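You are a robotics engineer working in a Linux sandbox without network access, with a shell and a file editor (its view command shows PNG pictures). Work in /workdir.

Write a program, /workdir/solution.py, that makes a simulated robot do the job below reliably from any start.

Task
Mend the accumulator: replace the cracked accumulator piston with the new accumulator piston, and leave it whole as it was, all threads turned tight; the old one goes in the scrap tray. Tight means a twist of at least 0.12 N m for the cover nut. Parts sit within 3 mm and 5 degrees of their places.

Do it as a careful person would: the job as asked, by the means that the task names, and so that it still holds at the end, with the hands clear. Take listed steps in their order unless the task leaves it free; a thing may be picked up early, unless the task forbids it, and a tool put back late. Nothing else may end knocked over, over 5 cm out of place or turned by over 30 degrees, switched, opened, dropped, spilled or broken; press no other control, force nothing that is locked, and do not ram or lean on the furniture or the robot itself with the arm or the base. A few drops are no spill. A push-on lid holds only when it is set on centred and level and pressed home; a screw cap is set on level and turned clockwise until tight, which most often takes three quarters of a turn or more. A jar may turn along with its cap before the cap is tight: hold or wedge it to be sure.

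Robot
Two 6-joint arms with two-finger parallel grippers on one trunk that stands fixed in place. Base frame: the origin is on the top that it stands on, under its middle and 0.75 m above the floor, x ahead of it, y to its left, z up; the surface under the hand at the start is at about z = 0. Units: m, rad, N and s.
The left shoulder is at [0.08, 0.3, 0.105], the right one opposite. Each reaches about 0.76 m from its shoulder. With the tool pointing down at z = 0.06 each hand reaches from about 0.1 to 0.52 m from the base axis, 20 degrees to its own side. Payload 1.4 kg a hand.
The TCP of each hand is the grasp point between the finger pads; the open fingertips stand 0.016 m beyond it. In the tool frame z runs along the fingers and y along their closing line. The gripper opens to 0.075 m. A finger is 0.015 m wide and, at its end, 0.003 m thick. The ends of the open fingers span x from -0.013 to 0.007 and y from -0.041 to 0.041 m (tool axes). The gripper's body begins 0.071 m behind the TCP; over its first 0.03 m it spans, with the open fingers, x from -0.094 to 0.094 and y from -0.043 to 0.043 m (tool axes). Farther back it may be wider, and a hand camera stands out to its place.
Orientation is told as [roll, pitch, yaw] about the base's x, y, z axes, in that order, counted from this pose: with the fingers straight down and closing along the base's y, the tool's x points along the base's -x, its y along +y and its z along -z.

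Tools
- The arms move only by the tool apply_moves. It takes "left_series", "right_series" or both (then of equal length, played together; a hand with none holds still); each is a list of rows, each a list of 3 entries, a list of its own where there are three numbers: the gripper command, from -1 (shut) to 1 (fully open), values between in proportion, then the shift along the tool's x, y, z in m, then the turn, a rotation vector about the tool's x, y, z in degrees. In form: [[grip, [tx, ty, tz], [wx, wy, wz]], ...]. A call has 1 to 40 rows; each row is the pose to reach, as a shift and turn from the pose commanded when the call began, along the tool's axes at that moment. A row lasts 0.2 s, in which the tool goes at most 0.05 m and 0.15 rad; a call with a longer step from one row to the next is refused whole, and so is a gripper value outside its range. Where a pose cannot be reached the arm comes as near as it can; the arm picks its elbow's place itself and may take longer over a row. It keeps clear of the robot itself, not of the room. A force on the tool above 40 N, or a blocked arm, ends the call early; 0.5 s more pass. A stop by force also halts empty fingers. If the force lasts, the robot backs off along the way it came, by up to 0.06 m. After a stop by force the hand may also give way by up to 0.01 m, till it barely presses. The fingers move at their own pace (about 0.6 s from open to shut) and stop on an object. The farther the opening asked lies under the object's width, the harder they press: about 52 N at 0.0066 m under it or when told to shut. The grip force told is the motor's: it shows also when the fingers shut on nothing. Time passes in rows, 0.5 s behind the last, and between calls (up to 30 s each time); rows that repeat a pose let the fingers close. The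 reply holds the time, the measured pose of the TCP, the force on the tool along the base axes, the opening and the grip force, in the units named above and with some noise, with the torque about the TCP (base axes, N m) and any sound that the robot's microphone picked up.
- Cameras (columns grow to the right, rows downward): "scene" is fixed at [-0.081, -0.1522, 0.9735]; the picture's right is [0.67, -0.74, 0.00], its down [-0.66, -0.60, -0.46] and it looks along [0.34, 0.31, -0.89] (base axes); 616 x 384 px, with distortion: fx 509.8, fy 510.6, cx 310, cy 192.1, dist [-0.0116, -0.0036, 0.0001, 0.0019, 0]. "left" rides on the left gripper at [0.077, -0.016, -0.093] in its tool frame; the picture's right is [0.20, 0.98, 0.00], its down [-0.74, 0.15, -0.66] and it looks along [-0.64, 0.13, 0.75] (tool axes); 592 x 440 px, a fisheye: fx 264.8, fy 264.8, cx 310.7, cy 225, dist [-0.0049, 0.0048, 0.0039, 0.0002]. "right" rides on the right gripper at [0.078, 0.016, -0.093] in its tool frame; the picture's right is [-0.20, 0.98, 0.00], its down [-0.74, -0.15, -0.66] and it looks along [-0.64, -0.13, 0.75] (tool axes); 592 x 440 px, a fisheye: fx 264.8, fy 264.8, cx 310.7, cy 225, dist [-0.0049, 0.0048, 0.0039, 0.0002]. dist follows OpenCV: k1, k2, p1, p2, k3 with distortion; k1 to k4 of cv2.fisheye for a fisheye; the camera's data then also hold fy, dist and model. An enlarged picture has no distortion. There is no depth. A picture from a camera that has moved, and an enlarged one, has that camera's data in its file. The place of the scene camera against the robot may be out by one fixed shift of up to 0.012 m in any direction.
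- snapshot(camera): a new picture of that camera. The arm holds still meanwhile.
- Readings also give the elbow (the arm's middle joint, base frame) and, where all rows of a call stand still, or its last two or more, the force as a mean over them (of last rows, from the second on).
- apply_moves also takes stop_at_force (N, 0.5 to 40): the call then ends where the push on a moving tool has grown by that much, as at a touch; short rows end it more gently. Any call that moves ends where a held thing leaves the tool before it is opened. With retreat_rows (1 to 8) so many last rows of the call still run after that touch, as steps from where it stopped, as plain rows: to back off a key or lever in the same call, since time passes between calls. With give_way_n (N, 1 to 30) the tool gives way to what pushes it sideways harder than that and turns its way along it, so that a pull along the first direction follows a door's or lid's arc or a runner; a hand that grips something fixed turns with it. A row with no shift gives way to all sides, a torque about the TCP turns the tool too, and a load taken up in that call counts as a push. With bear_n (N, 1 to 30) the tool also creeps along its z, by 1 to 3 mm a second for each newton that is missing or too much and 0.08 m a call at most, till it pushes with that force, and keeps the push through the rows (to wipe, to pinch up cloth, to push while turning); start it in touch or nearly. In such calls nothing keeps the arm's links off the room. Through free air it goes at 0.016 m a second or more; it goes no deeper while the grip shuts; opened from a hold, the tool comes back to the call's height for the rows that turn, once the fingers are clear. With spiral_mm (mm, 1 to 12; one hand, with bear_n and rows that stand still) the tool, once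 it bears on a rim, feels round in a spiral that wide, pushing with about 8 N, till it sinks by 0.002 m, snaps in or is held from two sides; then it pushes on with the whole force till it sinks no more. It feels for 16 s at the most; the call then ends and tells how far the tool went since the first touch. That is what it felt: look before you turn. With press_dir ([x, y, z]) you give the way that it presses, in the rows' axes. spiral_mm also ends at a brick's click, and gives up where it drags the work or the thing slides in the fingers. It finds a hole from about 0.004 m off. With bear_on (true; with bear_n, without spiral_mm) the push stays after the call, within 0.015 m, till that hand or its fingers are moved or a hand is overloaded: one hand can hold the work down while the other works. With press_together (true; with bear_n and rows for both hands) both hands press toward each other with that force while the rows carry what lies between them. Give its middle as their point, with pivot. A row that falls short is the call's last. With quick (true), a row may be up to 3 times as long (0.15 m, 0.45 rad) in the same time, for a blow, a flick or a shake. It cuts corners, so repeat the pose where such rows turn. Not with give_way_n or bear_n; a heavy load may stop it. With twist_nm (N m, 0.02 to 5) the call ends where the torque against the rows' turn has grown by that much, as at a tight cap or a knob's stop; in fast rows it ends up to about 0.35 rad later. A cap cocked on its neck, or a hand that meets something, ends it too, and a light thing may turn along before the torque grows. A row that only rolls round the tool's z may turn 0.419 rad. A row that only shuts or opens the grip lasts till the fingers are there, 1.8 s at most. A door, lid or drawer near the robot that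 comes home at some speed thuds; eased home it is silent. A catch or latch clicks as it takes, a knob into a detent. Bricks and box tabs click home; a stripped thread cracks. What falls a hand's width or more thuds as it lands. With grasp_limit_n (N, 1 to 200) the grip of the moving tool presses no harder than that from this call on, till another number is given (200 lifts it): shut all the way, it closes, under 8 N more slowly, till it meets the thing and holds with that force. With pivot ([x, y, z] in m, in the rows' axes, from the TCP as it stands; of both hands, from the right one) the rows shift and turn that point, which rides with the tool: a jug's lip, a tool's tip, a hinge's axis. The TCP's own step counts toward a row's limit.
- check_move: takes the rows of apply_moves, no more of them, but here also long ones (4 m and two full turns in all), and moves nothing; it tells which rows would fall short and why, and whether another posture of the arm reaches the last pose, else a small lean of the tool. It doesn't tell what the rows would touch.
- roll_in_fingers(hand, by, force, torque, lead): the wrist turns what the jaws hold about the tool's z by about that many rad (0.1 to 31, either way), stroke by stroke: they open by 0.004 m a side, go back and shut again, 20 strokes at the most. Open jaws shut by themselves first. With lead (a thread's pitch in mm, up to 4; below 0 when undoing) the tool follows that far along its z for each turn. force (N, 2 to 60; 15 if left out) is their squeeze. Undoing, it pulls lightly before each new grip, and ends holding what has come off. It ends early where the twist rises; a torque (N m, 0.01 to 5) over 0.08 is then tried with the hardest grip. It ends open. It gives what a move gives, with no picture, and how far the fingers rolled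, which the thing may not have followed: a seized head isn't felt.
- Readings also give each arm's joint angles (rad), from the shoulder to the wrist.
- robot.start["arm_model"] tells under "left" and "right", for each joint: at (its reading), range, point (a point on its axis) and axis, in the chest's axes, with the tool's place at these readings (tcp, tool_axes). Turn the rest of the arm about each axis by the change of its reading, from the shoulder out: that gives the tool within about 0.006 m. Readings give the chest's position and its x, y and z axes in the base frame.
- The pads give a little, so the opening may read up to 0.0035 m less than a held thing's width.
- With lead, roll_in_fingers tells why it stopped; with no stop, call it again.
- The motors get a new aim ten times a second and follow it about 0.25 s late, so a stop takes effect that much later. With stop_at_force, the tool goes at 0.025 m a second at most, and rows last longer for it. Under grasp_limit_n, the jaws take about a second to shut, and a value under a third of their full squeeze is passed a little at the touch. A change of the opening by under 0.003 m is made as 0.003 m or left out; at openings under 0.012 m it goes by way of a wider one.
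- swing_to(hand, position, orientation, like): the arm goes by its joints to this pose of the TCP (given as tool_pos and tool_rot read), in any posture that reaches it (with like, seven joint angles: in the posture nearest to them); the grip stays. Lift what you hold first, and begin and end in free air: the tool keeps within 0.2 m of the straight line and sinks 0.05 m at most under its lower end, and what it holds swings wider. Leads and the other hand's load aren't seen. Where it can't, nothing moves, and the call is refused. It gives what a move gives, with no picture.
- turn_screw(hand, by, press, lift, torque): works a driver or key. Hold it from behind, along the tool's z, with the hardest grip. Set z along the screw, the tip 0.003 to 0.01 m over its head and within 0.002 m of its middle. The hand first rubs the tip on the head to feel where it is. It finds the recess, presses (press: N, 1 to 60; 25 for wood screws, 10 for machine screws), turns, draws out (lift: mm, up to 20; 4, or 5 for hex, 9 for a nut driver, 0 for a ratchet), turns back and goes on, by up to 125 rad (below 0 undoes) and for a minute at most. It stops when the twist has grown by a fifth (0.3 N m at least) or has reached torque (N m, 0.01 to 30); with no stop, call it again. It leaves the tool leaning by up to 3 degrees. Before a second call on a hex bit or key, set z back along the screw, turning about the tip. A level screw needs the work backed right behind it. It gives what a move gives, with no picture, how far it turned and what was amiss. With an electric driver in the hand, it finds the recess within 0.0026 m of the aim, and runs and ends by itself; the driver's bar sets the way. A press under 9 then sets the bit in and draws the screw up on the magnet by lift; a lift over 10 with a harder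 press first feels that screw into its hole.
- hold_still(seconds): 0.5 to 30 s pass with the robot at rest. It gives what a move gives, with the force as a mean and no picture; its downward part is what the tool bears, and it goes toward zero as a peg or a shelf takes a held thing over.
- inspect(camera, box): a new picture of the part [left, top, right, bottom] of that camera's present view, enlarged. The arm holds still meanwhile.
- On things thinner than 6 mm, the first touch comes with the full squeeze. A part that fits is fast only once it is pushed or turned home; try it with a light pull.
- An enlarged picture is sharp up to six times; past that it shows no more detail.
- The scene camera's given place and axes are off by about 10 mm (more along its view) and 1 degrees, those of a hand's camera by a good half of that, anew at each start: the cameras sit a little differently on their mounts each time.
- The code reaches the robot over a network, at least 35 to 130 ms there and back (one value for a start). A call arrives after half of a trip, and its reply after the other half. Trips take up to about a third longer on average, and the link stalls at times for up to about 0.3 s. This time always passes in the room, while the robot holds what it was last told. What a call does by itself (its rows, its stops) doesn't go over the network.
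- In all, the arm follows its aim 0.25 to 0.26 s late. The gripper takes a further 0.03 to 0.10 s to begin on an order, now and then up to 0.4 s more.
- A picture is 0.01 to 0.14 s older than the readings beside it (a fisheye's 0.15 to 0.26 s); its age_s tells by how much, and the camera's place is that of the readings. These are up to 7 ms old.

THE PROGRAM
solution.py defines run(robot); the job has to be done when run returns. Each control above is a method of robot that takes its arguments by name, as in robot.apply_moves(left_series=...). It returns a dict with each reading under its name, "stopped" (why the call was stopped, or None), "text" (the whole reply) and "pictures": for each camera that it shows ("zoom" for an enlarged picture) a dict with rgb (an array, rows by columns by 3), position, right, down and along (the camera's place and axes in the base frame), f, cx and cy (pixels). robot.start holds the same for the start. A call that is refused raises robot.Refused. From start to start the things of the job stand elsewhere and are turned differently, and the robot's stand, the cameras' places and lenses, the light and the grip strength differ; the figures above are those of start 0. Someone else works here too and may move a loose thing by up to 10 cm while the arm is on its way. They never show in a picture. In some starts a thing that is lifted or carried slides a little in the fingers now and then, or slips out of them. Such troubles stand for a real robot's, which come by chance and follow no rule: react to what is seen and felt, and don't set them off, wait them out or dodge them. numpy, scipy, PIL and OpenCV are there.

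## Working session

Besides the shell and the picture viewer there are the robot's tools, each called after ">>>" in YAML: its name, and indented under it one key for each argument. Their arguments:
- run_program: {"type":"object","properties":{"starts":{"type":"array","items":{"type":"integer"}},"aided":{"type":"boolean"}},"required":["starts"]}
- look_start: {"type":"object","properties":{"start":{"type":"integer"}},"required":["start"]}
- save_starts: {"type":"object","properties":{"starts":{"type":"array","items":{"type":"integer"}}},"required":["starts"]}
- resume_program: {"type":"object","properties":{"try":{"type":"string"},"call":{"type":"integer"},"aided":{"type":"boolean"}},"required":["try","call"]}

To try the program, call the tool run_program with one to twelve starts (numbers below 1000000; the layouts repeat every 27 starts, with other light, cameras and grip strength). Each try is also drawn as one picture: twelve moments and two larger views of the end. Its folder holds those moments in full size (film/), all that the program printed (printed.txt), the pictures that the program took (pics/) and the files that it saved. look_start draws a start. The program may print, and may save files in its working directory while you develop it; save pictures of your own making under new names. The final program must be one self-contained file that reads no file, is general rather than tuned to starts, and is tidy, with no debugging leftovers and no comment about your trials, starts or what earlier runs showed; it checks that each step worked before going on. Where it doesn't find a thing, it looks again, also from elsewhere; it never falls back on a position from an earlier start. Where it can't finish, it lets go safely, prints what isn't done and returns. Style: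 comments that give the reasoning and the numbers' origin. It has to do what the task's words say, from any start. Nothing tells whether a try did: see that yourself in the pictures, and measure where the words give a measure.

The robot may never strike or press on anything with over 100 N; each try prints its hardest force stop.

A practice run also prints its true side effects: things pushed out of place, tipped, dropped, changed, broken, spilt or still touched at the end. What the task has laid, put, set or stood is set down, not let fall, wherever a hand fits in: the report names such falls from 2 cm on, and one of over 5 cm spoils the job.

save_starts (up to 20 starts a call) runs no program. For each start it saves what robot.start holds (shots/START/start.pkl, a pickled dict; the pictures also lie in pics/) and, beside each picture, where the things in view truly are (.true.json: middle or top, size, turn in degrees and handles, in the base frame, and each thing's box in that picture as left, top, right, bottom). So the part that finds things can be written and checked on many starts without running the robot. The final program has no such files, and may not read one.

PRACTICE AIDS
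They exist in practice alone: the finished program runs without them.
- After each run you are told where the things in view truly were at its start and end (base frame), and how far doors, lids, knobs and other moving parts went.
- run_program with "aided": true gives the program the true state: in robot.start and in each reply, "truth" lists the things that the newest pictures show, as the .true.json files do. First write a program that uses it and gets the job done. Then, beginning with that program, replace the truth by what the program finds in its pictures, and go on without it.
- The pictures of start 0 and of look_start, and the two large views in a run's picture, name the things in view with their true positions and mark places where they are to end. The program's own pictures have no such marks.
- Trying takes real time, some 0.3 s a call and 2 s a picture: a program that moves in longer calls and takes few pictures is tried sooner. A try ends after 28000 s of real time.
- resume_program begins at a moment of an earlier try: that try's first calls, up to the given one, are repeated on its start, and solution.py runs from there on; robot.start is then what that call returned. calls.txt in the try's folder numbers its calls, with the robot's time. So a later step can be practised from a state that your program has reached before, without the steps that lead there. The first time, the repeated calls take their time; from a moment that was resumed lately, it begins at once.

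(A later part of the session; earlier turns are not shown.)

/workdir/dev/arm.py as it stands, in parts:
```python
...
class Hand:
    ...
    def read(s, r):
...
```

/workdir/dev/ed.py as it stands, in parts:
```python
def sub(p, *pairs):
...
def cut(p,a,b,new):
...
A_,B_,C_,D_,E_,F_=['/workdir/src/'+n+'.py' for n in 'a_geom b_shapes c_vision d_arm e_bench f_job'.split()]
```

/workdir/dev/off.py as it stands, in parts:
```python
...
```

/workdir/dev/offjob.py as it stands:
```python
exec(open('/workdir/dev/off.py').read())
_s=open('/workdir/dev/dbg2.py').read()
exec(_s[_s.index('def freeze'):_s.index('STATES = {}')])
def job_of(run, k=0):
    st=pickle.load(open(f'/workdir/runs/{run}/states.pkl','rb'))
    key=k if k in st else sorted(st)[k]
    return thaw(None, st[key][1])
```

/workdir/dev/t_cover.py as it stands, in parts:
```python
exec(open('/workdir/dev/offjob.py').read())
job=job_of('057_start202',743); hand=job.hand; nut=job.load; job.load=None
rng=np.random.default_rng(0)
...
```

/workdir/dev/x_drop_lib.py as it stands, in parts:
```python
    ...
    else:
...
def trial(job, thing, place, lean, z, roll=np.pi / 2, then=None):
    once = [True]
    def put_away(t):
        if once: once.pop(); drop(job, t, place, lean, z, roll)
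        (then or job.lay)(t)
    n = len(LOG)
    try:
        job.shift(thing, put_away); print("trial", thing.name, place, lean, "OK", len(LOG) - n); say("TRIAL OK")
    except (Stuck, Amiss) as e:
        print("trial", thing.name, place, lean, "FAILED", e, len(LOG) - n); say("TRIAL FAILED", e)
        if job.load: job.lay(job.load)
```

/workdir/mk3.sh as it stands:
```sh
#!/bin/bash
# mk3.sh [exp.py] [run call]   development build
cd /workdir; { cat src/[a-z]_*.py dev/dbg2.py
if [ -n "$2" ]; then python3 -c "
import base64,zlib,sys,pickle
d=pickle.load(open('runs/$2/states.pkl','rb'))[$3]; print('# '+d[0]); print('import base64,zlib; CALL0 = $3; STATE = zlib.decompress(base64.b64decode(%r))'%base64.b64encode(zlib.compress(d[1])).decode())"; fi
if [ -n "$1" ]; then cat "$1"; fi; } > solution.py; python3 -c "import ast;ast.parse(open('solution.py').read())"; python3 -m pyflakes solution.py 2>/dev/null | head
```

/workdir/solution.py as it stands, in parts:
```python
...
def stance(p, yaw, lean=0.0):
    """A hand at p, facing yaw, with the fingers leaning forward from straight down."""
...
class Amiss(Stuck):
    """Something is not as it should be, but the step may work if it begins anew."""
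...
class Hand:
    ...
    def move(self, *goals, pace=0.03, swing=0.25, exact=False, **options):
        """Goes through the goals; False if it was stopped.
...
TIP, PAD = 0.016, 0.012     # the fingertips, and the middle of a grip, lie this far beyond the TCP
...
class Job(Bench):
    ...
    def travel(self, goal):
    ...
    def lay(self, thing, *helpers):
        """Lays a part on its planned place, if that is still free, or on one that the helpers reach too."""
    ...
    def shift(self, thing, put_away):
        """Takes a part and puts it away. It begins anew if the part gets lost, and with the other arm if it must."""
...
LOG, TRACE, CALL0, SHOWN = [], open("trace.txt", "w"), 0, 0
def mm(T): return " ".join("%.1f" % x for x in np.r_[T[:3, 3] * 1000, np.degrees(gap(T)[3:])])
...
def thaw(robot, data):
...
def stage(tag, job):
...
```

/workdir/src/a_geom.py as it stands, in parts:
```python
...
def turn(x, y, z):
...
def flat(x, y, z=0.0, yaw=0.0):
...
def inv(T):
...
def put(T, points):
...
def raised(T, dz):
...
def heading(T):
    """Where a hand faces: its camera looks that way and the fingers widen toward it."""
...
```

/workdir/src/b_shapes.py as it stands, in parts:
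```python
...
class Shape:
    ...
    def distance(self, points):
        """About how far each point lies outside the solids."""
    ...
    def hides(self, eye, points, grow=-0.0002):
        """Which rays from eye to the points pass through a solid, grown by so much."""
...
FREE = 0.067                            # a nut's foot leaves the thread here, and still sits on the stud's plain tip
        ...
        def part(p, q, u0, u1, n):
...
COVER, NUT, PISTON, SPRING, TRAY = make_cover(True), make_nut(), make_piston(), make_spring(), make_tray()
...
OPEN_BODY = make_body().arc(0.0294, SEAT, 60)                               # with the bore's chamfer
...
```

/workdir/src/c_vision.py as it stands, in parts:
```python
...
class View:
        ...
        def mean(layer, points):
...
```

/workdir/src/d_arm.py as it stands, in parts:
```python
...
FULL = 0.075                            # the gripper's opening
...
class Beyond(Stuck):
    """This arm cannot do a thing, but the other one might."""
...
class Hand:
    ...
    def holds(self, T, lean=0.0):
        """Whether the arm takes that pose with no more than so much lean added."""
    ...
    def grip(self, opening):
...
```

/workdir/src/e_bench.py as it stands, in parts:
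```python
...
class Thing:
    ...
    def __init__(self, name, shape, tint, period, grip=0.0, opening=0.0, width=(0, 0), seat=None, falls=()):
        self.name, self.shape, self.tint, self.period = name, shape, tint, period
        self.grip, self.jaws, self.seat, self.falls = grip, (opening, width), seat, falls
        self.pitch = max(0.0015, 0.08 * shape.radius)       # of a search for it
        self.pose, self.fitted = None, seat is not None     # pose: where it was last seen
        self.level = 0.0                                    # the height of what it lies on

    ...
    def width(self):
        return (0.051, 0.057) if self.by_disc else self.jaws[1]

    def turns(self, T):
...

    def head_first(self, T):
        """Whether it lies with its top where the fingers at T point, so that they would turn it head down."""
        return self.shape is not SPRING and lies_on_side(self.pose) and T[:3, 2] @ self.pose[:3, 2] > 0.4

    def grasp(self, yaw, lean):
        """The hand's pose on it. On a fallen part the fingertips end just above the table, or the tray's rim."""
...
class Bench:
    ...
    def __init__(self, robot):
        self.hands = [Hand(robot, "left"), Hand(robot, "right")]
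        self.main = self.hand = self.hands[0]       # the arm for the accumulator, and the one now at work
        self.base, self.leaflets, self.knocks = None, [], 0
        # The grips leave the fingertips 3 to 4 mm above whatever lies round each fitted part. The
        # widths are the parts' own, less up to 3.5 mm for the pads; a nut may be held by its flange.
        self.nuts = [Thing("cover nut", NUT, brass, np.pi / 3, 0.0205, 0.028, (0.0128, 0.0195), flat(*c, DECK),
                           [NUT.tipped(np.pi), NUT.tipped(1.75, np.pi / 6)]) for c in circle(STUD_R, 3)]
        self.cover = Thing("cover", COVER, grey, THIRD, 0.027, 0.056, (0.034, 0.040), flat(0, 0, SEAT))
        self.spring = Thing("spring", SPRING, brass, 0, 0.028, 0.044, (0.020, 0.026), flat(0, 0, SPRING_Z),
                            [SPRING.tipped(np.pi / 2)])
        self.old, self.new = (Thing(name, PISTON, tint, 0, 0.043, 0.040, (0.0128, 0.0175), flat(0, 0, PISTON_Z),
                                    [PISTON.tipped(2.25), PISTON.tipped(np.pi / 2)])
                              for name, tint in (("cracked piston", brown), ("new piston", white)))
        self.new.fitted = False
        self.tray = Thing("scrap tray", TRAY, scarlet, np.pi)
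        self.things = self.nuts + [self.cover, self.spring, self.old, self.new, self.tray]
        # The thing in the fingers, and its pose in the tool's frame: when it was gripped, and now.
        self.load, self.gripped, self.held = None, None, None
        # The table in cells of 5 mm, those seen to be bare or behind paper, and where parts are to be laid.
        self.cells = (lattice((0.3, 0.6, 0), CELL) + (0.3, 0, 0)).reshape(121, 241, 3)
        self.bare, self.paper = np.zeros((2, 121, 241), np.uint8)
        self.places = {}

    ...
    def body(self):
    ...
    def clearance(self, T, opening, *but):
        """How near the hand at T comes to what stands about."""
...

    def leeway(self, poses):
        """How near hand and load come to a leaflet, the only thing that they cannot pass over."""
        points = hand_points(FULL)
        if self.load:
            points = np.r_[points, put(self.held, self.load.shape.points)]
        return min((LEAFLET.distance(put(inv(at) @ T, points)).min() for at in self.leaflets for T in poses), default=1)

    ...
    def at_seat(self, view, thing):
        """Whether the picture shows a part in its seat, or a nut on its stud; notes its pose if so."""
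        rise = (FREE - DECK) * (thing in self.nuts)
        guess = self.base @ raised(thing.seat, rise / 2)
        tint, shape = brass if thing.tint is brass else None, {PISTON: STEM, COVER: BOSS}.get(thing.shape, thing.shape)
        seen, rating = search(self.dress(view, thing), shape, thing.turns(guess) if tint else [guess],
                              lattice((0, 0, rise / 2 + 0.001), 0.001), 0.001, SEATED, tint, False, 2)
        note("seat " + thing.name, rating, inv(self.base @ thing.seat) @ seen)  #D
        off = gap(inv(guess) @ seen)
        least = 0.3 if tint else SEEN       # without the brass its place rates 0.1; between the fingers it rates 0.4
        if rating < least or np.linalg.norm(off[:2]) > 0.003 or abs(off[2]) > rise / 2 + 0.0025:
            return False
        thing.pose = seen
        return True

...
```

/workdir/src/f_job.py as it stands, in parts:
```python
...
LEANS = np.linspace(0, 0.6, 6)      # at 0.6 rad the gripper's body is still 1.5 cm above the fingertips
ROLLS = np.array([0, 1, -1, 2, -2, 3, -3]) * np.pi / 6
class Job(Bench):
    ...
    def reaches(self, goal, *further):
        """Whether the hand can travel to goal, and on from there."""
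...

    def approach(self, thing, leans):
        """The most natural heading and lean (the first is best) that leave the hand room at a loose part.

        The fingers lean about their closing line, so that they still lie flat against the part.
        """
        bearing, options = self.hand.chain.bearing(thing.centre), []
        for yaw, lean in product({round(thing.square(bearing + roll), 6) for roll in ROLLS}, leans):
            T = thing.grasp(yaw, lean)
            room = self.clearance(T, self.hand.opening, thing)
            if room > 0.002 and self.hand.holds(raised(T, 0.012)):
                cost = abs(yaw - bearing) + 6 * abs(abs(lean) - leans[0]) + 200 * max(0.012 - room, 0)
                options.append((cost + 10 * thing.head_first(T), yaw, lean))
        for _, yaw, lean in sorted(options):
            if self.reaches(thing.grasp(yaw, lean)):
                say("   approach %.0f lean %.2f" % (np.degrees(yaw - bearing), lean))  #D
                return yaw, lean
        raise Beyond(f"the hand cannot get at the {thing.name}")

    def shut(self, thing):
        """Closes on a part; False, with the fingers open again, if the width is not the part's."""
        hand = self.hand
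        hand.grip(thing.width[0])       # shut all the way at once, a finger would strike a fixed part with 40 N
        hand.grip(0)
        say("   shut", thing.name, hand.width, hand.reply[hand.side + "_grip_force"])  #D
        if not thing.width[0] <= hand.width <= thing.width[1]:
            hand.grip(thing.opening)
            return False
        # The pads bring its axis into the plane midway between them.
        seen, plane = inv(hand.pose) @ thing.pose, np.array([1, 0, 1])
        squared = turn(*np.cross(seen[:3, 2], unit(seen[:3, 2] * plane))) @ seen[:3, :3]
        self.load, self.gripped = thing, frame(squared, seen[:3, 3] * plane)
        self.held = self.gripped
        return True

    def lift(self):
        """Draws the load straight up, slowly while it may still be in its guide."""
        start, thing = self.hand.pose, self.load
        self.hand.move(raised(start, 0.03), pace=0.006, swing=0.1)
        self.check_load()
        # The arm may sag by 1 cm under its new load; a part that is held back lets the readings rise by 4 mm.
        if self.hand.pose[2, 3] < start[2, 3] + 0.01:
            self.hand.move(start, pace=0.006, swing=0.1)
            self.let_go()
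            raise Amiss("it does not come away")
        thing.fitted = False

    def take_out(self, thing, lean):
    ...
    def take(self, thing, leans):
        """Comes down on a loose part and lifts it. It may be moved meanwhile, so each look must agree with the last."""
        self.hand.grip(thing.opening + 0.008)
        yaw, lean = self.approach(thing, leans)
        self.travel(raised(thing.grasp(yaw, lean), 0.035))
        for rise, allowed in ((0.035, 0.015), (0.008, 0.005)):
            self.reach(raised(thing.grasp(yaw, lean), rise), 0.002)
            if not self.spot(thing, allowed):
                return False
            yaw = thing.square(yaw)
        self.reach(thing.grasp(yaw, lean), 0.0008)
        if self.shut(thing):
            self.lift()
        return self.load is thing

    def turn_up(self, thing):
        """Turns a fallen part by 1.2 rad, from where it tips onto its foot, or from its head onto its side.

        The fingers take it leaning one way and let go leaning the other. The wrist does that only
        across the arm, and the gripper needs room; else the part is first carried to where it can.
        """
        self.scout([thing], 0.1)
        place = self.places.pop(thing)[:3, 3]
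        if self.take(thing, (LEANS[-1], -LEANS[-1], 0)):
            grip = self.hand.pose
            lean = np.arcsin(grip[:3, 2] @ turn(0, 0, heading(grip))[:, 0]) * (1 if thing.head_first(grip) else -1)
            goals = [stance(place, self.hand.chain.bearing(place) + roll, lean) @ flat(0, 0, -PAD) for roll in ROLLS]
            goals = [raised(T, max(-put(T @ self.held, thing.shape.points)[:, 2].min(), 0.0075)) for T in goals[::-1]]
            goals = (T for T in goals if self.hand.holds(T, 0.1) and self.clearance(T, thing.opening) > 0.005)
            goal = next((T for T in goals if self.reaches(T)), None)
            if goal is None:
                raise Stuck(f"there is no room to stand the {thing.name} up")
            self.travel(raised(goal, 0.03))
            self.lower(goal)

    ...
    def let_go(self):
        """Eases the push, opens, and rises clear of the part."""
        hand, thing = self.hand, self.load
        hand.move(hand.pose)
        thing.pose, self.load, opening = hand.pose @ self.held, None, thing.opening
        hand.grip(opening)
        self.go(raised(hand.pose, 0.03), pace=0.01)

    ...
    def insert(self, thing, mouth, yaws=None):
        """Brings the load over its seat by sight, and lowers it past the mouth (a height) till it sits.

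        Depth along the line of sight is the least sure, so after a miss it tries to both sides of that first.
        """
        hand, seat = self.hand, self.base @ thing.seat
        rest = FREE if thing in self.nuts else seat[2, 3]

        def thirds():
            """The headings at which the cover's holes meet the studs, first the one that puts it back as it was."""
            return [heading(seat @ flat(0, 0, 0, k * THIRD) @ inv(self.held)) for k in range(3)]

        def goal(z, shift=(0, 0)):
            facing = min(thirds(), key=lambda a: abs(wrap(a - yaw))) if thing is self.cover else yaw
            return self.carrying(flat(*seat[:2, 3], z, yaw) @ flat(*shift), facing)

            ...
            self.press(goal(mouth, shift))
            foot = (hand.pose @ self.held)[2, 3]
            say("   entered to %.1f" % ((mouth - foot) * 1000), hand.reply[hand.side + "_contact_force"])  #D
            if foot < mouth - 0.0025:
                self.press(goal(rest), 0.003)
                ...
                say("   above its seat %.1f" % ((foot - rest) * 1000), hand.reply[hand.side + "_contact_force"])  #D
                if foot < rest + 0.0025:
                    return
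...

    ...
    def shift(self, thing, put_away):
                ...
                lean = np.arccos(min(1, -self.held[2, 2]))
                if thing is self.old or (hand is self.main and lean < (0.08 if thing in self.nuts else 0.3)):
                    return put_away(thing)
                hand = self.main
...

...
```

```bash
cd /workdir; cat dev/ed.py; python3 - <<'E'
exec(open('/workdir/dev/ed.py').read())
# 1. heights
sub(F_, '''        rest = FREE if thing in self.nuts else seat[2, 3]
''','''        # A nut reads 1.6 mm under FREE, give or take 0.9 mm, and 4.7 mm higher if it hangs on the stud's chamfer.
        rest, slack = (FREE, 0.0005) if thing in self.nuts else (seat[2, 3], thing.slack)
''', '''                if foot < rest + 0.0025:''','''                if foot < rest + slack:''')
sub(E_, '''abs(off[2]) > rise / 2 + 0.0025:''','''abs(off[2]) > rise / 2 + thing.slack:''',
'''        self.pose, self.fitted = None, seat is not None     # pose: where it was last seen
''','''        self.slack = 0.005 if shape is SPRING else 0.0025   # of its seen height: one coil looks like the next
        self.pose, self.fitted = None, seat is not None     # pose: where it was last seen
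        self.cramped = False                                # whether the fingers have no room to take it squarely
''',
'''        return (0.051, 0.057) if self.by_disc else self.jaws[1]
''','''        return (0.051, 0.057) if self.by_disc else (0.006, FULL) if self.cramped else self.jaws[1]
''',
'''    def head_first(self, T):''','''    def breadth(self, T):
        """The opening that it fills between fingers at T."""
        return 2 * np.abs(put(inv(T) @ self.pose, self.shape.points)[:, 1]).max()

    def head_first(self, T):''',
'''    def leeway(self, poses):''','''    def masked(self, thing, T):
        """The share of a part that the accumulator hides from the camera of the hand at T."""
        eye = (inv(self.base) @ T @ self.hand.mount)[:3, 3]
        return self.body.hides(eye, put(inv(self.base) @ thing.pose, thing.shape.points)).mean()

    def leeway(self, poses):''')
cut(F_, '    def approach(self, thing, leans):', '    def shut(self, thing):', '''    def approach(self, thing, leans):
        """The most natural heading and lean (the first is best), and the opening, for a loose part.

        The fingers lean about their closing line, so that they still lie flat against the part.
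        Where there is no room for that, a nut or the spring is taken in any way that there is room for.
        """
        hand, bearing = self.hand, self.hand.chain.bearing(thing.centre)
        square = product({round(thing.square(bearing + roll), 6) for roll in ROLLS}, leans)
        askew = product(bearing + np.arange(-7, 8) * np.pi / 12, np.linspace(-LEANS[-1], LEANS[-1], 5))
        for cramped, grips in ((False, square), (True, askew if thing.shape in (NUT, SPRING) else ())):
            options = []
            for yaw, lean in grips:
                T = thing.grasp(yaw, lean)
                opening = thing.breadth(T) + 0.006 if cramped else thing.opening + 0.008
                room = min(self.clearance(raised(T, rise), opening, thing) for rise in (0, 0.02, 0.04))
                if room > 0.002 and hand.holds(raised(T, 0.012)) and self.masked(thing, raised(T, 0.02)) < 0.5:
                    awkward = abs(thing.square(yaw) - yaw) if cramped else (
                        abs(yaw - bearing) + 6 * abs(abs(lean) - leans[0]) + 10 * thing.head_first(T))
                    options.append((awkward + 200 * max(0.012 - room, 0), yaw, lean, opening))
            for _, yaw, lean, opening in sorted(options):
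                if self.reaches(thing.grasp(yaw, lean)):
                    say("   approach %.0f lean %.2f" % (np.degrees(yaw - bearing), lean), cramped, opening)  #D
                    thing.cramped = cramped
                    return yaw, lean, opening
        raise Beyond(f"the hand cannot get at the {thing.name}")

''')
sub(F_, '''        hand = self.hand
        hand.grip(thing.width[0])  ''','''        hand, opening = self.hand, self.hand.opening
        hand.grip(thing.width[0])  ''',
'''            hand.grip(thing.opening)
            return False''','''            hand.grip(opening)
            return False''',
'''        self.hand.grip(thing.opening + 0.008)
        yaw, lean = self.approach(thing, leans)
''','''        yaw, lean, opening = self.approach(thing, leans)
        self.hand.grip(opening)
''',
'''            yaw = thing.square(yaw)
''','''            yaw = yaw if thing.cramped else thing.square(yaw)
''',
'''            lean = np.arcsin(grip[:3, 2] @ turn(0, 0, heading(grip))[:, 0]) * (1 if thing.head_first(grip) else -1)
''','''            lean = np.arcsin(grip[:3, 2] @ turn(0, 0, heading(grip))[:, 0])
            lean *= 1 if thing.cramped or thing.head_first(grip) else -1
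''',
'''        thing.fitted = False
        if self.hand is self.main and''','''        thing.fitted = thing.cramped = False
        if self.hand is self.main and''',
'''                if thing is self.old or (hand is self.main and lean < (0.08 if thing in self.nuts else 0.3)):
''','''                upright = lean < (0.08 if thing in self.nuts else 0.3) and not thing.cramped
                if thing is self.old or (hand is self.main and upright):
''')
E
./mk3.sh; awk 'length > 120 && !/#D$/ {print FILENAME": "FNR": "length}' src/*.py
cat > dev/t_cover2.py <<'E'
exec(open('/workdir/dev/offjob.py').read())
job=job_of('057_start202',743); hand=job.hand; nut=job.load; job.load=None
job.reaches=lambda *a: True
say=lambda *a: None
rng=np.random.default_rng(0)
thing={'nut':nut,'spring':job.spring}[sys.argv[1]]; thing.fitted=False
if thing is job.spring: job.cover.pose=None; nut.pose=None; job.nuts[0].pose=None; job.cover.fitted=False
import collections,time; C=collections.defaultdict(lambda:np.zeros(4))
n=0; t0=time.time()
while n<200:
    r,a=rng.uniform(0.045,0.11),rng.uniform(0,2*np.pi); p=np.array([r*np.cos(a),r*np.sin(a)])
    onplate=abs(p[0])<0.045 and abs(p[1])<0.05
    lying=rng.random()<0.6
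    thing.pose=job.base@flat(*p,0.005*onplate+0.0003,rng.uniform(0,6.28))@(thing.falls[-1] if lying else np.eye(4))
    if OPEN_BODY.distance(put(inv(job.base)@thing.pose,thing.shape.points)).min()<0: continue
    n+=1
    try: y,l,o=job.approach(thing,(0.6,-0.6,0) if lying else LEANS); res=[1,not thing.cramped,1,thing.cramped*abs(thing.square(y)-y)]
    except Beyond: res=[1,0,0,0]
    C[(lying,int((r-0.045)/0.013))]+=res
for k in sorted(C): print(k,'r>=%.0f'%(45+13*k[1]),C[k])
print(time.time()-t0)
E
(python3 dev/t_cover2.py nut > /tmp/c1.txt 2>&1 &  python3 dev/t_cover2.py spring > /tmp/c2.txt 2>&1; wait); cat /tmp/c1.txt /tmp/c2.txt
```

```text
def sub(p, *pairs):
    s=open(p).read()
    for a,b in zip(pairs[::2],pairs[1::2]):
        assert s.count(a)==1,(p,a,s.count(a))
        s=s.replace(a,b)
    open(p,'w').write(s)
def cut(p,a,b,new):
    s=open(p).read(); i=s.index(a); j=s.index(b,i); open(p,'w').write(s[:i]+new+s[j:])
A_,B_,C_,D_,E_,F_=['/workdir/src/'+n+'.py' for n in 'a_geom b_shapes c_vision d_arm e_bench f_job'.split()]
(False, 0) r>=45 [8. 1. 1. 0.]
(False, 1) r>=58 [15.      5.     12.      1.1421]
(False, 2) r>=71 [23.     19.     22.      0.4673]
(False, 3) r>=84 [23.     22.     23.      0.1319]
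(False, 4) r>=97 [22. 22. 22.  0.]
(True, 0) r>=45 [3.     0.     1.     0.9852]
(True, 1) r>=58 [13.      6.      9.      2.5721]
(True, 2) r>=71 [29.     19.     29.      7.7749]
(True, 3) r>=84 [31.     30.     31.      0.9115]
(True, 4) r>=97 [33.     31.     33.      1.5243]
14.520934581756592
(False, 0) r>=45 [3. 0. 2. 0.]
(False, 1) r>=58 [11.  9. 11.  0.]
(False, 2) r>=71 [22. 22. 22.  0.]
(False, 3) r>=84 [25. 25. 25.  0.]
(False, 4) r>=97 [23. 23. 23.  0.]
(True, 0) r>=45 [8.     1.     4.     3.4885]
(True, 1) r>=58 [11.      4.      9.      3.2031]
(True, 2) r>=71 [30.     16.     30.      9.6981]
(True, 3) r>=84 [33.     27.     33.      3.7841]
(True, 4) r>=97 [34.     32.     34.      2.1409]
14.667351245880127
```

```bash
cd /workdir; cat dev/x_drop_lib.py > dev/x_cramp1.py; cat >> dev/x_cramp1.py <<'E'
def low_drop(job, thing, p, lean):
    hand = job.hand; b = hand.chain.bearing(p)
    for z in np.arange(0.03, 0.13, 0.008):
        for r, l in product(np.arange(-6, 7) * np.pi / 12, (lean, -lean)):
            T = stance((*p[:2], z), b + r, l) @ flat(0, 0, -PAD)
            pts = put(inv(job.base) @ T @ job.held, thing.shape.points)
            if min(job.clearance(raised(T, h), thing.opening) for h in (0, 0.02, 0.04, 0.06)) > 0.004 and min(OPEN_BODY.distance(pts + (0, 0, h)).min() for h in (0, 0.02, 0.04)) > 0.003 and hand.holds(T) and job.reaches(T):
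                job.travel(T)
                say("DROP", thing.name, z, l, mm(inv(job.base) @ hand.pose @ job.held))
                hand.grip(thing.opening); thing.pose, job.load = hand.pose @ job.held, None
                hand.move(raised(hand.pose, 0.06), pace=0.01)
                raise Amiss("dropped")
    say("NO DROP")
def trial2(job, thing, r, a, lean):
    once = [True]
    def put_away(t):
        if once: once.pop(); low_drop(job, t, put(job.base, (r * np.cos(a), r * np.sin(a), 0)), lean)
        job.lay(t)
    n = len(LOG)
    try:
        job.shift(thing, put_away); print("trial", thing.name, r, a, "OK", len(LOG) - n); say("TRIAL OK")
    except (Stuck, Amiss) as e:
        print("trial", thing.name, r, a, "FAILED", e, len(LOG) - n); say("TRIAL FAILED", e)
        if job.load: job.lay(job.load)
def main(robot):
    job = thaw(robot, STATE)
    job.knocks = 0
    for k, (r, a) in enumerate([(0.062, np.pi / 3), (0.062, np.pi), (0.062, -np.pi / 3), (0.066, 0.6), (0.066, 2.7), (0.066, -1.5)]):
        trial2(job, job.nuts[k % 3], r, a, 0.95)
    for k, (r, a) in enumerate([(0.066, np.pi / 3), (0.066, np.pi), (0.066, -np.pi / 3)]):
        trial2(job, job.spring, r, a, 0.8) if not job.spring.fitted else None
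    stage("end", job)
E
./mk3.sh dev/x_cramp1.py 037_start38 465; grep -n "^# " solution.py | tail -3
```

```text
1185:# ---------------------------------------------------------------- the job
1813:# ---- development aids
1893:# take new piston
```

>>> resume_program:
  try: "037_start38"
  call: 465
  aided: true

```text
start 38: the program ran to its end; ended at 1844 s after 625 calls; force stops 1, the hardest at 42 N; side effects: upper spring is still touched; picture: runs/058_start38/film.png
truly, at the start (base frame, m): new accumulator piston middle [0.108, 0.1, 0.022], turned -155.0 degrees; accumulator cover middle [0.248, 0.08, 0.067], turned -90.0 degrees; cover nut middle [0.288, 0.08, 0.065], turned -90.0 degrees; cover nut middle [0.208, 0.126, 0.065], turned -90.0 degrees; cover nut middle [0.209, 0.034, 0.065], turned -90.0 degrees; scrap tray top [0.179, -0.069, 0.004], turned 64.0 degrees; pump cover middle [0.31, -0.35, 0.012], turned -90.0 degrees; outer rotor middle [0.2, -0.375, 0.006], turned -90.0 degrees; leaflet middle [0.488, 0.11, 0.133], turned -80.0 degrees; leaflet middle [0.564, -0.52, 0.133], turned -90.0 degrees; pump dowel middle [0.355, -0.555, 0.017], turned -90.0 degrees; pump body middle [0.235, -0.52, 0.018], turned -90.0 degrees; pump dowel middle [0.355, -0.595, 0.017], turned -90.0 degrees; inner rotor middle [0.365, 0.6, 0.028], turned -92.0 degrees; scrap tray middle [0.179, -0.069, 0.014], turned 64.0 degrees; pump screw middle [0.355, -0.635, 0.014], turned -90.0 degrees
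truly, at the end (base frame, m): new accumulator piston middle [0.108, 0.1, 0.022], turned -155.0 degrees; narrow spring middle [0.297, 0.192, 0.089], turned -169.0 degrees; accumulator cover middle [0.299, 0.412, 0.015], turned -12.0 degrees; cover nut middle [0.185, 0.144, 0.006], turned -75.0 degrees; cover nut middle [0.179, 0.102, 0.006], turned -111.0 degrees; outer rotor middle [0.2, -0.375, 0.006], turned -90.0 degrees; leaflet middle [0.488, 0.11, 0.133], turned -80.0 degrees; pump cover middle [0.31, -0.35, 0.012], turned -90.0 degrees; pump body middle [0.235, -0.52, 0.018], turned -90.0 degrees; pump dowel middle [0.355, -0.555, 0.017], turned -90.0 degrees; pump dowel middle [0.355, -0.595, 0.017], turned -90.0 degrees; scrap tray middle [0.165, -0.086, 0.014], turned 68.0 degrees; leaflet middle [0.564, -0.52, 0.133], turned -90.0 degrees; cross screwdriver middle [0.24, -0.745, 0.015], turned -110.0 degrees; inner rotor middle [0.365, 0.6, 0.028], turned -92.0 degrees
Beginning anew with the cover nut: dropped.
trial cover nut 0.062 1.0471975511965976 FAILED the cover nut cannot be picked up 80
Beginning anew with the cover nut: dropped.
trial cover nut 0.062 3.141592653589793 OK 156
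Beginning anew with the cover nut: dropped.
trial cover nut 0.062 -1.0471975511965976 OK 100
trial cover nut 0.066 0.6 FAILED the cover nut cannot be picked up 114
Beginning anew with the cover nut: dropped.
trial cover nut 0.066 2.7 FAILED the cover nut cannot be picked up 88
Beginning anew with the cover nut: dropped.
trial cover nut 0.066 -1.5 OK 46
Beginning anew with the spring: dropped.
trial spring 0.066 1.0471975511965976 FAILED there is no room to stand the spring up 34
(job, job.spring, r, a, 0.8) if not job.spring.fitted else None
    ~~~~~~^^^^^^^^^^^^^^^^^^^^^^^^^^^^
  File "solution.py", line 1940, in trial2
    if job.load: job.lay(job.load)
                 ~~~~~~~^^^^^^^^^^
  File "solution.py", line 1555, in lay
    if not self.set_down(place):
           ~~~~~~~~~~~~~^^^^^^^
  File "solution.py", line 1538, in set_down
    self.lower(self.carrying(place, heading(goal)))
    ~~~~~~~~~~^^^^^^^^^^^^^^^^^^^^^^^^^^^^^^^^^^^^^
  File "solution.py", line 1525, in lower
    self.reach(raised(goal, 0.014), 0.0015)
    ~~~~~~~~~~^^^^^^^^^^^^^^^^^^^^^^^^^^^^^
  File "solution.py", line 1251, in reach
    self.go(goal, pace=0.012, exact=True)
    ~~~~~~~^^^^^^^^^^^^^^^^^^^^^^^^^^^^^^
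  File "solution.py", line 1205, in go
    raise (Amiss if self.knocks < 3 else Stuck)("the arm met something on its way")
<run_path>.Amiss: the arm met something on its way
```

```bash
cd /workdir; grep -v "true \|leeway" runs/058_start38/trace.txt | cut -c1-150 | head -190
```

```text
465 == take cover nut t 805.6
468       spot cover nut 20 0.94/1.00 410.5 402.9 -0.9 0.2 -0.2 134.9
469    approach -1 lean 0.00 False 0.036000000000000004
472       spot cover nut 15 0.94/1.00 412.6 401.8 -2.1 0.3 -1.0 134.8
474       spot cover nut 5 0.89/1.00 412.7 401.5 -2.4 0.2 -1.2 134.6
479    shut cover nut 0.0176 35.2
480 == put cover nut t 830.2
482 DROP cover nut 0.03 0.95 30.1 49.0 25.3 -48.5 25.3 3.8
484 == lost cover nut t 840.6
484 == take cover nut t 840.6
487       spot cover nut 20 0.60/0.94 256.7 140.2 -0.7 0.0 -0.0 5.2
487       spot cover nut 120 0.60/0.94 256.7 140.2 -0.7 0.0 -0.0 5.2
487       spot cover nut 20 0.50/1.00 258.2 142.5 10.5 25.6 178.2 -0.0
487       spot cover nut 120 0.50/1.00 258.2 142.5 10.5 25.6 178.2 -0.0
487       spot cover nut 20 0.64/1.00 258.8 137.0 9.4 124.2 -74.1 -106.2
487       spot cover nut 120 0.64/1.00 258.8 137.0 9.4 124.2 -74.1 -106.2
488    approach 104 lean 0.00 False 0.036000000000000004
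491       spot cover nut 15 0.29/0.57 255.2 134.1 0.5 0.1 -0.0 3.9
494       spot cover nut 20 0.63/0.95 256.8 140.3 -0.8 0.0 -0.1 5.4
494       spot cover nut 120 0.63/0.95 256.8 140.3 -0.8 0.0 -0.1 5.4
494       spot cover nut 20 0.58/1.00 258.1 142.5 10.8 47.7 -173.5 0.1
494       spot cover nut 120 0.58/1.00 258.1 142.5 10.8 47.7 -173.5 0.1
494       spot cover nut 20 0.66/1.00 258.9 137.2 9.5 123.8 -73.6 -106.8
494       spot cover nut 120 0.66/1.00 258.9 137.2 9.5 123.8 -73.6 -106.8
495    approach 104 lean 0.00 False 0.036000000000000004
497       spot cover nut 15 0.29/0.77 259.5 138.5 -1.2 -0.0 -0.2 18.4
500       spot cover nut 20 0.62/0.95 256.6 140.7 -0.8 0.0 -0.1 5.0
500       spot cover nut 120 0.62/0.95 256.6 140.7 -0.8 0.0 -0.1 5.0
500       spot cover nut 20 0.54/1.00 257.7 142.9 10.6 -26.3 -178.1 0.0
500       spot cover nut 120 0.54/1.00 257.7 142.9 10.6 -26.3 -178.1 0.0
500       spot cover nut 20 0.64/1.00 258.6 137.5 9.8 123.8 -72.1 -107.1
500       spot cover nut 120 0.64/1.00 258.6 137.5 9.8 123.8 -72.1 -107.1
501    approach 104 lean 0.00 False 0.036000000000000004
504       spot cover nut 15 0.31/0.89 255.0 143.2 -0.1 -0.1 -0.3 0.5
507       spot cover nut 20 0.65/0.99 257.0 141.4 -1.0 -0.0 -0.1 6.3
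507       spot cover nut 120 0.65/0.99 257.0 141.4 -1.0 -0.0 -0.1 6.3
507       spot cover nut 20 0.53/1.00 257.9 143.8 11.0 -12.5 -179.5 -0.1
507       spot cover nut 120 0.53/1.00 257.9 143.8 11.0 -12.5 -179.5 -0.1
507       spot cover nut 20 0.65/1.00 258.5 138.0 9.9 124.3 -72.4 -106.5
507       spot cover nut 120 0.65/1.00 258.5 138.0 9.9 124.3 -72.4 -106.5
508    approach 105 lean 0.00 False 0.036000000000000004
510       spot cover nut 15 0.28/0.56 255.7 135.2 -1.0 -0.0 -0.2 4.0
513       spot cover nut 20 0.62/0.95 256.8 140.9 -1.0 -0.0 -0.1 5.8
513       spot cover nut 120 0.62/0.95 256.8 140.9 -1.0 -0.0 -0.1 5.8
513       spot cover nut 20 0.58/1.00 257.5 143.4 11.0 -4.9 -179.9 -0.0
513       spot cover nut 120 0.58/1.00 257.5 143.4 11.0 -4.9 -179.9 -0.0
513       spot cover nut 20 0.64/1.00 258.8 138.0 9.6 124.4 -72.8 -106.5
513       spot cover nut 120 0.64/1.00 258.8 138.0 9.6 124.4 -72.8 -106.5
514    approach 105 lean 0.00 False 0.036000000000000004
516       spot cover nut 15 0.29/0.78 259.2 138.1 -1.4 -0.0 -0.2 10.3
519       spot cover nut 20 0.62/0.99 256.5 141.1 -1.1 -0.0 -0.1 5.1
519       spot cover nut 120 0.62/0.99 256.5 141.1 -1.1 -0.0 -0.1 5.1
519       spot cover nut 20 0.53/1.00 257.5 143.5 10.9 -18.6 -179.0 -0.0
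519       spot cover nut 120 0.53/1.00 257.5 143.5 10.9 -18.6 -179.0 -0.0
519       spot cover nut 20 0.65/1.00 258.3 137.9 9.6 -124.4 74.1 106.9
519       spot cover nut 120 0.65/1.00 258.3 137.9 9.6 -124.4 74.1 106.9
520    approach 104 lean 0.00 False 0.036000000000000004
522       spot cover nut 15 0.28/0.53 255.3 135.1 -1.2 -0.0 -0.2 4.4
525       spot cover nut 20 0.59/0.98 256.6 141.0 -0.4 0.0 -0.1 3.1
525       spot cover nut 120 0.59/0.98 256.6 141.0 -0.4 0.0 -0.1 3.1
525       spot cover nut 20 0.55/1.00 258.3 142.7 11.1 47.3 -173.7 0.2
525       spot cover nut 120 0.55/1.00 258.3 142.7 11.1 47.3 -173.7 0.2
525       spot cover nut 20 0.68/1.00 258.5 137.2 9.8 -123.9 74.7 106.8
525       spot cover nut 120 0.68/1.00 258.5 137.2 9.8 -123.9 74.7 106.8
525 plan 0.038 [[410.0, 400.0]]
526    approach -30 lean 0.60 True 0.027328921936813334
530       spot cover nut 15 0.45/1.00 253.3 137.1 9.2 72.9 78.7 -13.3
532       spot cover nut 5 0.43/1.00 252.3 133.8 8.7 -4.7 108.3 48.3
535       spot cover nut 20 0.62/0.94 256.6 140.3 -0.8 -0.0 -0.1 5.8
535       spot cover nut 120 0.62/0.94 256.6 140.3 -0.8 -0.0 -0.1 5.8
535       spot cover nut 20 0.62/1.00 258.1 142.2 10.2 48.4 173.4 -0.0
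535       spot cover nut 120 0.62/1.00 258.1 142.2 10.2 48.4 173.4 -0.0
535       spot cover nut 20 0.66/1.00 258.2 136.5 9.8 -120.5 79.1 107.6
535       spot cover nut 120 0.66/1.00 258.2 136.5 9.8 -120.5 79.1 107.6
536    approach 105 lean 0.00 False 0.036000000000000004
539       spot cover nut 15 0.28/0.52 255.5 134.6 -0.8 -0.0 -0.0 10.1
542       spot cover nut 20 0.65/0.95 257.0 140.2 -0.8 -0.0 -0.0 6.0
542       spot cover nut 120 0.65/0.95 257.0 140.2 -0.8 -0.0 -0.0 6.0
542       spot cover nut 20 0.56/1.00 258.4 142.4 10.7 -50.0 172.9 -0.2
542       spot cover nut 120 0.56/1.00 258.4 142.4 10.7 -50.0 172.9 -0.2
542       spot cover nut 20 0.64/1.00 259.0 136.9 9.5 124.5 -70.7 -106.8
542       spot cover nut 120 0.64/1.00 259.0 136.9 9.5 124.5 -70.7 -106.8
543    approach 105 lean 0.00 False 0.036000000000000004
545       spot cover nut 15 0.31/0.80 259.1 138.1 -1.0 0.0 -0.1 10.2
545 TRIAL FAILED the cover nut cannot be picked up
545 == take cover nut t 1006.7
548       spot cover nut 20 0.92/1.00 241.8 288.2 -1.3 0.0 -0.0 114.3
549    approach -2 lean 0.00 False 0.036000000000000004
551       spot cover nut 15 0.94/1.00 241.5 287.3 -2.7 0.1 -0.7 114.9
553       spot cover nut 5 0.92/1.00 241.5 286.9 -2.8 0.1 -0.9 114.8
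557    shut cover nut 0.0142 47.5
558 == put cover nut t 1026.0
562 DROP cover nut 0.03 0.95 -57.7 -3.2 23.7 -57.9 -12.6 77.3
564 == lost cover nut t 1034.8
564 == take cover nut t 1034.8
567       spot cover nut 20 0.93/1.00 166.8 77.7 -0.5 -0.0 0.0 82.1
570    approach 45 lean 0.60 True 0.024923104279299474
573       spot cover nut 15 0.83/1.00 168.1 76.8 0.5 -0.3 0.1 82.7
575       spot cover nut 5 0.15/0.39 170.3 75.5 1.3 -0.4 -0.0 105.3
578       spot cover nut 20 0.88/1.00 166.9 77.6 -0.5 -0.0 0.1 82.0
581    approach 45 lean 0.60 True 0.024939170476788827
584       spot cover nut 15 0.56/0.96 167.0 78.1 -0.5 -0.2 0.1 82.6
586       spot cover nut 5 0.12/0.36 169.3 75.5 1.4 -0.3 0.1 102.3
589       spot cover nut 20 0.87/1.00 166.5 78.4 -0.6 -0.0 0.0 81.9
594    approach 45 lean 0.60 True 0.024934267498935764
597       spot cover nut 15 0.70/1.00 166.5 77.6 1.0 -0.1 -0.3 63.0
599       spot cover nut 5 0.19/0.48 168.3 75.0 1.7 -0.1 -0.2 37.6
602       spot cover nut 20 0.93/1.00 166.6 78.0 -0.7 -0.0 0.0 82.7
606    approach 45 lean 0.60 True 0.02490777729686769
610       spot cover nut 15 0.61/1.00 167.4 76.6 1.1 -0.2 -0.2 64.5
612       spot cover nut 5 0.18/0.48 165.0 76.4 3.5 -0.2 -0.3 42.6
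615       spot cover nut 20 0.86/1.00 166.8 77.7 -0.4 -0.0 0.0 82.7
619    approach 45 lean 0.60 True 0.024909938884249472
622       spot cover nut 15 0.77/1.00 167.7 76.6 0.6 -0.3 0.3 82.7
624       spot cover nut 5 0.16/0.41 168.9 75.4 2.1 -0.5 0.3 102.8
627       spot cover nut 20 0.93/1.00 166.3 78.1 -0.6 -0.0 0.1 81.7
632    approach 45 lean 0.60 True 0.024940366024812664
635       spot cover nut 15 0.61/1.00 167.8 77.3 0.6 -0.2 -0.2 65.4
637       spot cover nut 5 0.15/0.38 170.6 74.8 1.3 -0.3 -0.2 42.8
640       spot cover nut 20 0.93/1.00 167.3 77.9 -0.4 -0.0 0.0 80.7
643    approach 60 lean 0.60 True 0.025006449670967525
646       spot cover nut 15 0.73/1.00 167.5 78.3 0.3 -0.1 0.1 82.5
649       spot cover nut 5 0.77/1.00 166.9 77.0 1.3 -0.5 0.3 82.7
654    shut cover nut 0.0161 49.9
655 == put cover nut t 1145.7
655 == relay cover nut t 1145.7
655 plan 0.035 [[410.0, 400.0]]
658    place margin 0.038
661       held cover nut 0.78/0.75 5.6 0.0 19.2 -25.8 27.1 -83.0
664    set down -0.001 short -2.3 [-0.9, 0.2, 3.2]
665    set down 0.004 short 2.2 [-0.3, 1.4, 6.7]
666    set down 0.009000000000000001 short 7.0 [-0.1, 2.1, 10.5]
670       spot cover nut 15 0.92/1.00 411.9 400.4 -1.0 0.4 0.0 41.1
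670 == take cover nut t 1168.1
673       spot cover nut 20 0.91/1.00 410.4 402.4 -1.0 0.1 0.0 40.2
674    approach 24 lean 0.00 False 0.036000000000000004
677       spot cover nut 15 0.94/1.00 412.0 401.5 -2.2 0.9 -0.2 41.3
679       spot cover nut 5 0.93/1.00 412.5 401.0 -2.9 1.3 -0.3 40.9
684    shut cover nut 0.0175 50.9
685 == put cover nut t 1191.3
685 plan 0.035 [[410.0, 400.0]]
688    place margin 0.038
691       held cover nut 0.71/0.79 -0.9 0.2 18.2 -0.2 0.3 11.5
695    set down -0.001 short -0.3 [-0.5, 0.1, 2.2]
696    set down 0.004 short 2.5 [3.0, 1.0, 5.3]
697    set down 0.009000000000000001 short 7.1 [0.8, 0.1, 7.7]
701       spot cover nut 15 0.91/1.00 411.2 400.7 -0.5 0.6 -0.1 3.7
701 TRIAL OK
701 == take cover nut t 1212.8
704       spot cover nut 20 0.94/1.00 316.4 -45.0 0.2 0.0 0.0 126.0
705    approach -1 lean 0.00 False 0.036000000000000004
711       spot cover nut 15 0.94/1.00 314.6 -45.1 1.3 -0.5 0.3 125.9
713       spot cover nut 5 0.95/1.00 314.5 -45.6 1.6 -1.0 0.0 126.5
718    shut cover nut 0.014 44.4
719 == put cover nut t 1243.9
721 DROP cover nut 0.054 0.95 28.2 -60.5 47.4 -24.2 51.5 45.9
723 == lost cover nut t 1253.0
723 == take cover nut t 1253.0
726       spot cover nut 20 0.12/0.51 261.2 40.7 0.1 0.0 0.0 61.4
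726       spot cover nut 120 0.59/1.00 236.0 -15.9 0.9 -0.1 -0.0 24.6
726       spot cover nut 20 0.09/0.45 262.2 42.2 10.7 76.6 -162.9 -0.0
726       spot cover nut 120 0.80/1.00 236.5 -16.8 10.5 -112.0 140.8 0.0
726 plan 0.028 [[240.0, 285.0]]
727    approach -42 lean 0.00 False 0.036000000000000004
730       spot cover nut 15 0.85/1.00 235.4 -17.7 11.1 76.5 -162.6 0.6
734       spot cover nut 5 0.57/1.00 234.3 -17.3 12.0 76.4 -162.4 1.2
739    shut cover nut 0.0176 35.0
745    set down -0.001 short -0.6 [-0.7, -2.1, 2.4]
746    set down 0.004 short 0.7 [-0.3, -0.9, 4.3]
747    set down 0.009000000000000001 short 5.3 [-0.9, -0.1, 8.9]
753       spot cover nut 20 0.69/1.00 238.9 285.2 1.4 -0.0 -0.1 96.9
753       spot cover nut 120 0.69/1.00 238.9 285.2 1.4 -0.0 -0.1 96.9
753       spot cover nut 20 0.85/1.00 239.7 285.1 9.8 124.2 -130.2 0.2
753 plan 0.028 [[240.0, 285.0]]
755    approach 32 lean 0.60 False 0.036000000000000004
759       spot cover nut 15 0.91/1.00 241.6 285.4 9.3 -122.7 131.0 0.4
761       spot cover nut 5 0.93/1.00 241.3 284.8 9.9 -123.1 130.0 0.4
764    shut cover nut 0.0178 40.4
771    set down -0.001 short 14.4 [0.9, -2.2, 18.2]
777       spot cover nut 20 0.92/1.00 246.5 272.3 -0.7 0.1 0.1 -121.6
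778    approach 7 lean 0.00 False 0.036000000000000004
781       spot cover nut 15 0.95/1.00 246.3 271.8 -2.8 0.5 0.4 -121.3
783       spot cover nut 5 0.91/1.00 247.6 271.4 -2.9 0.9 0.3 -121.3
786    shut cover nut 0.0141 48.1
787 == put cover nut t 1358.3
787 plan 0.028 [[240.0, 285.0]]
790    place margin 0.026
793       held cover nut 0.61/0.57 -0.2 0.4 20.5 -0.7 -0.1 120.3
795    set down -0.001 short -0.5 [0.1, 0.1, 1.2]
796    set down 0.004 short 1.1 [0.5, 1.3, 5.1]
```

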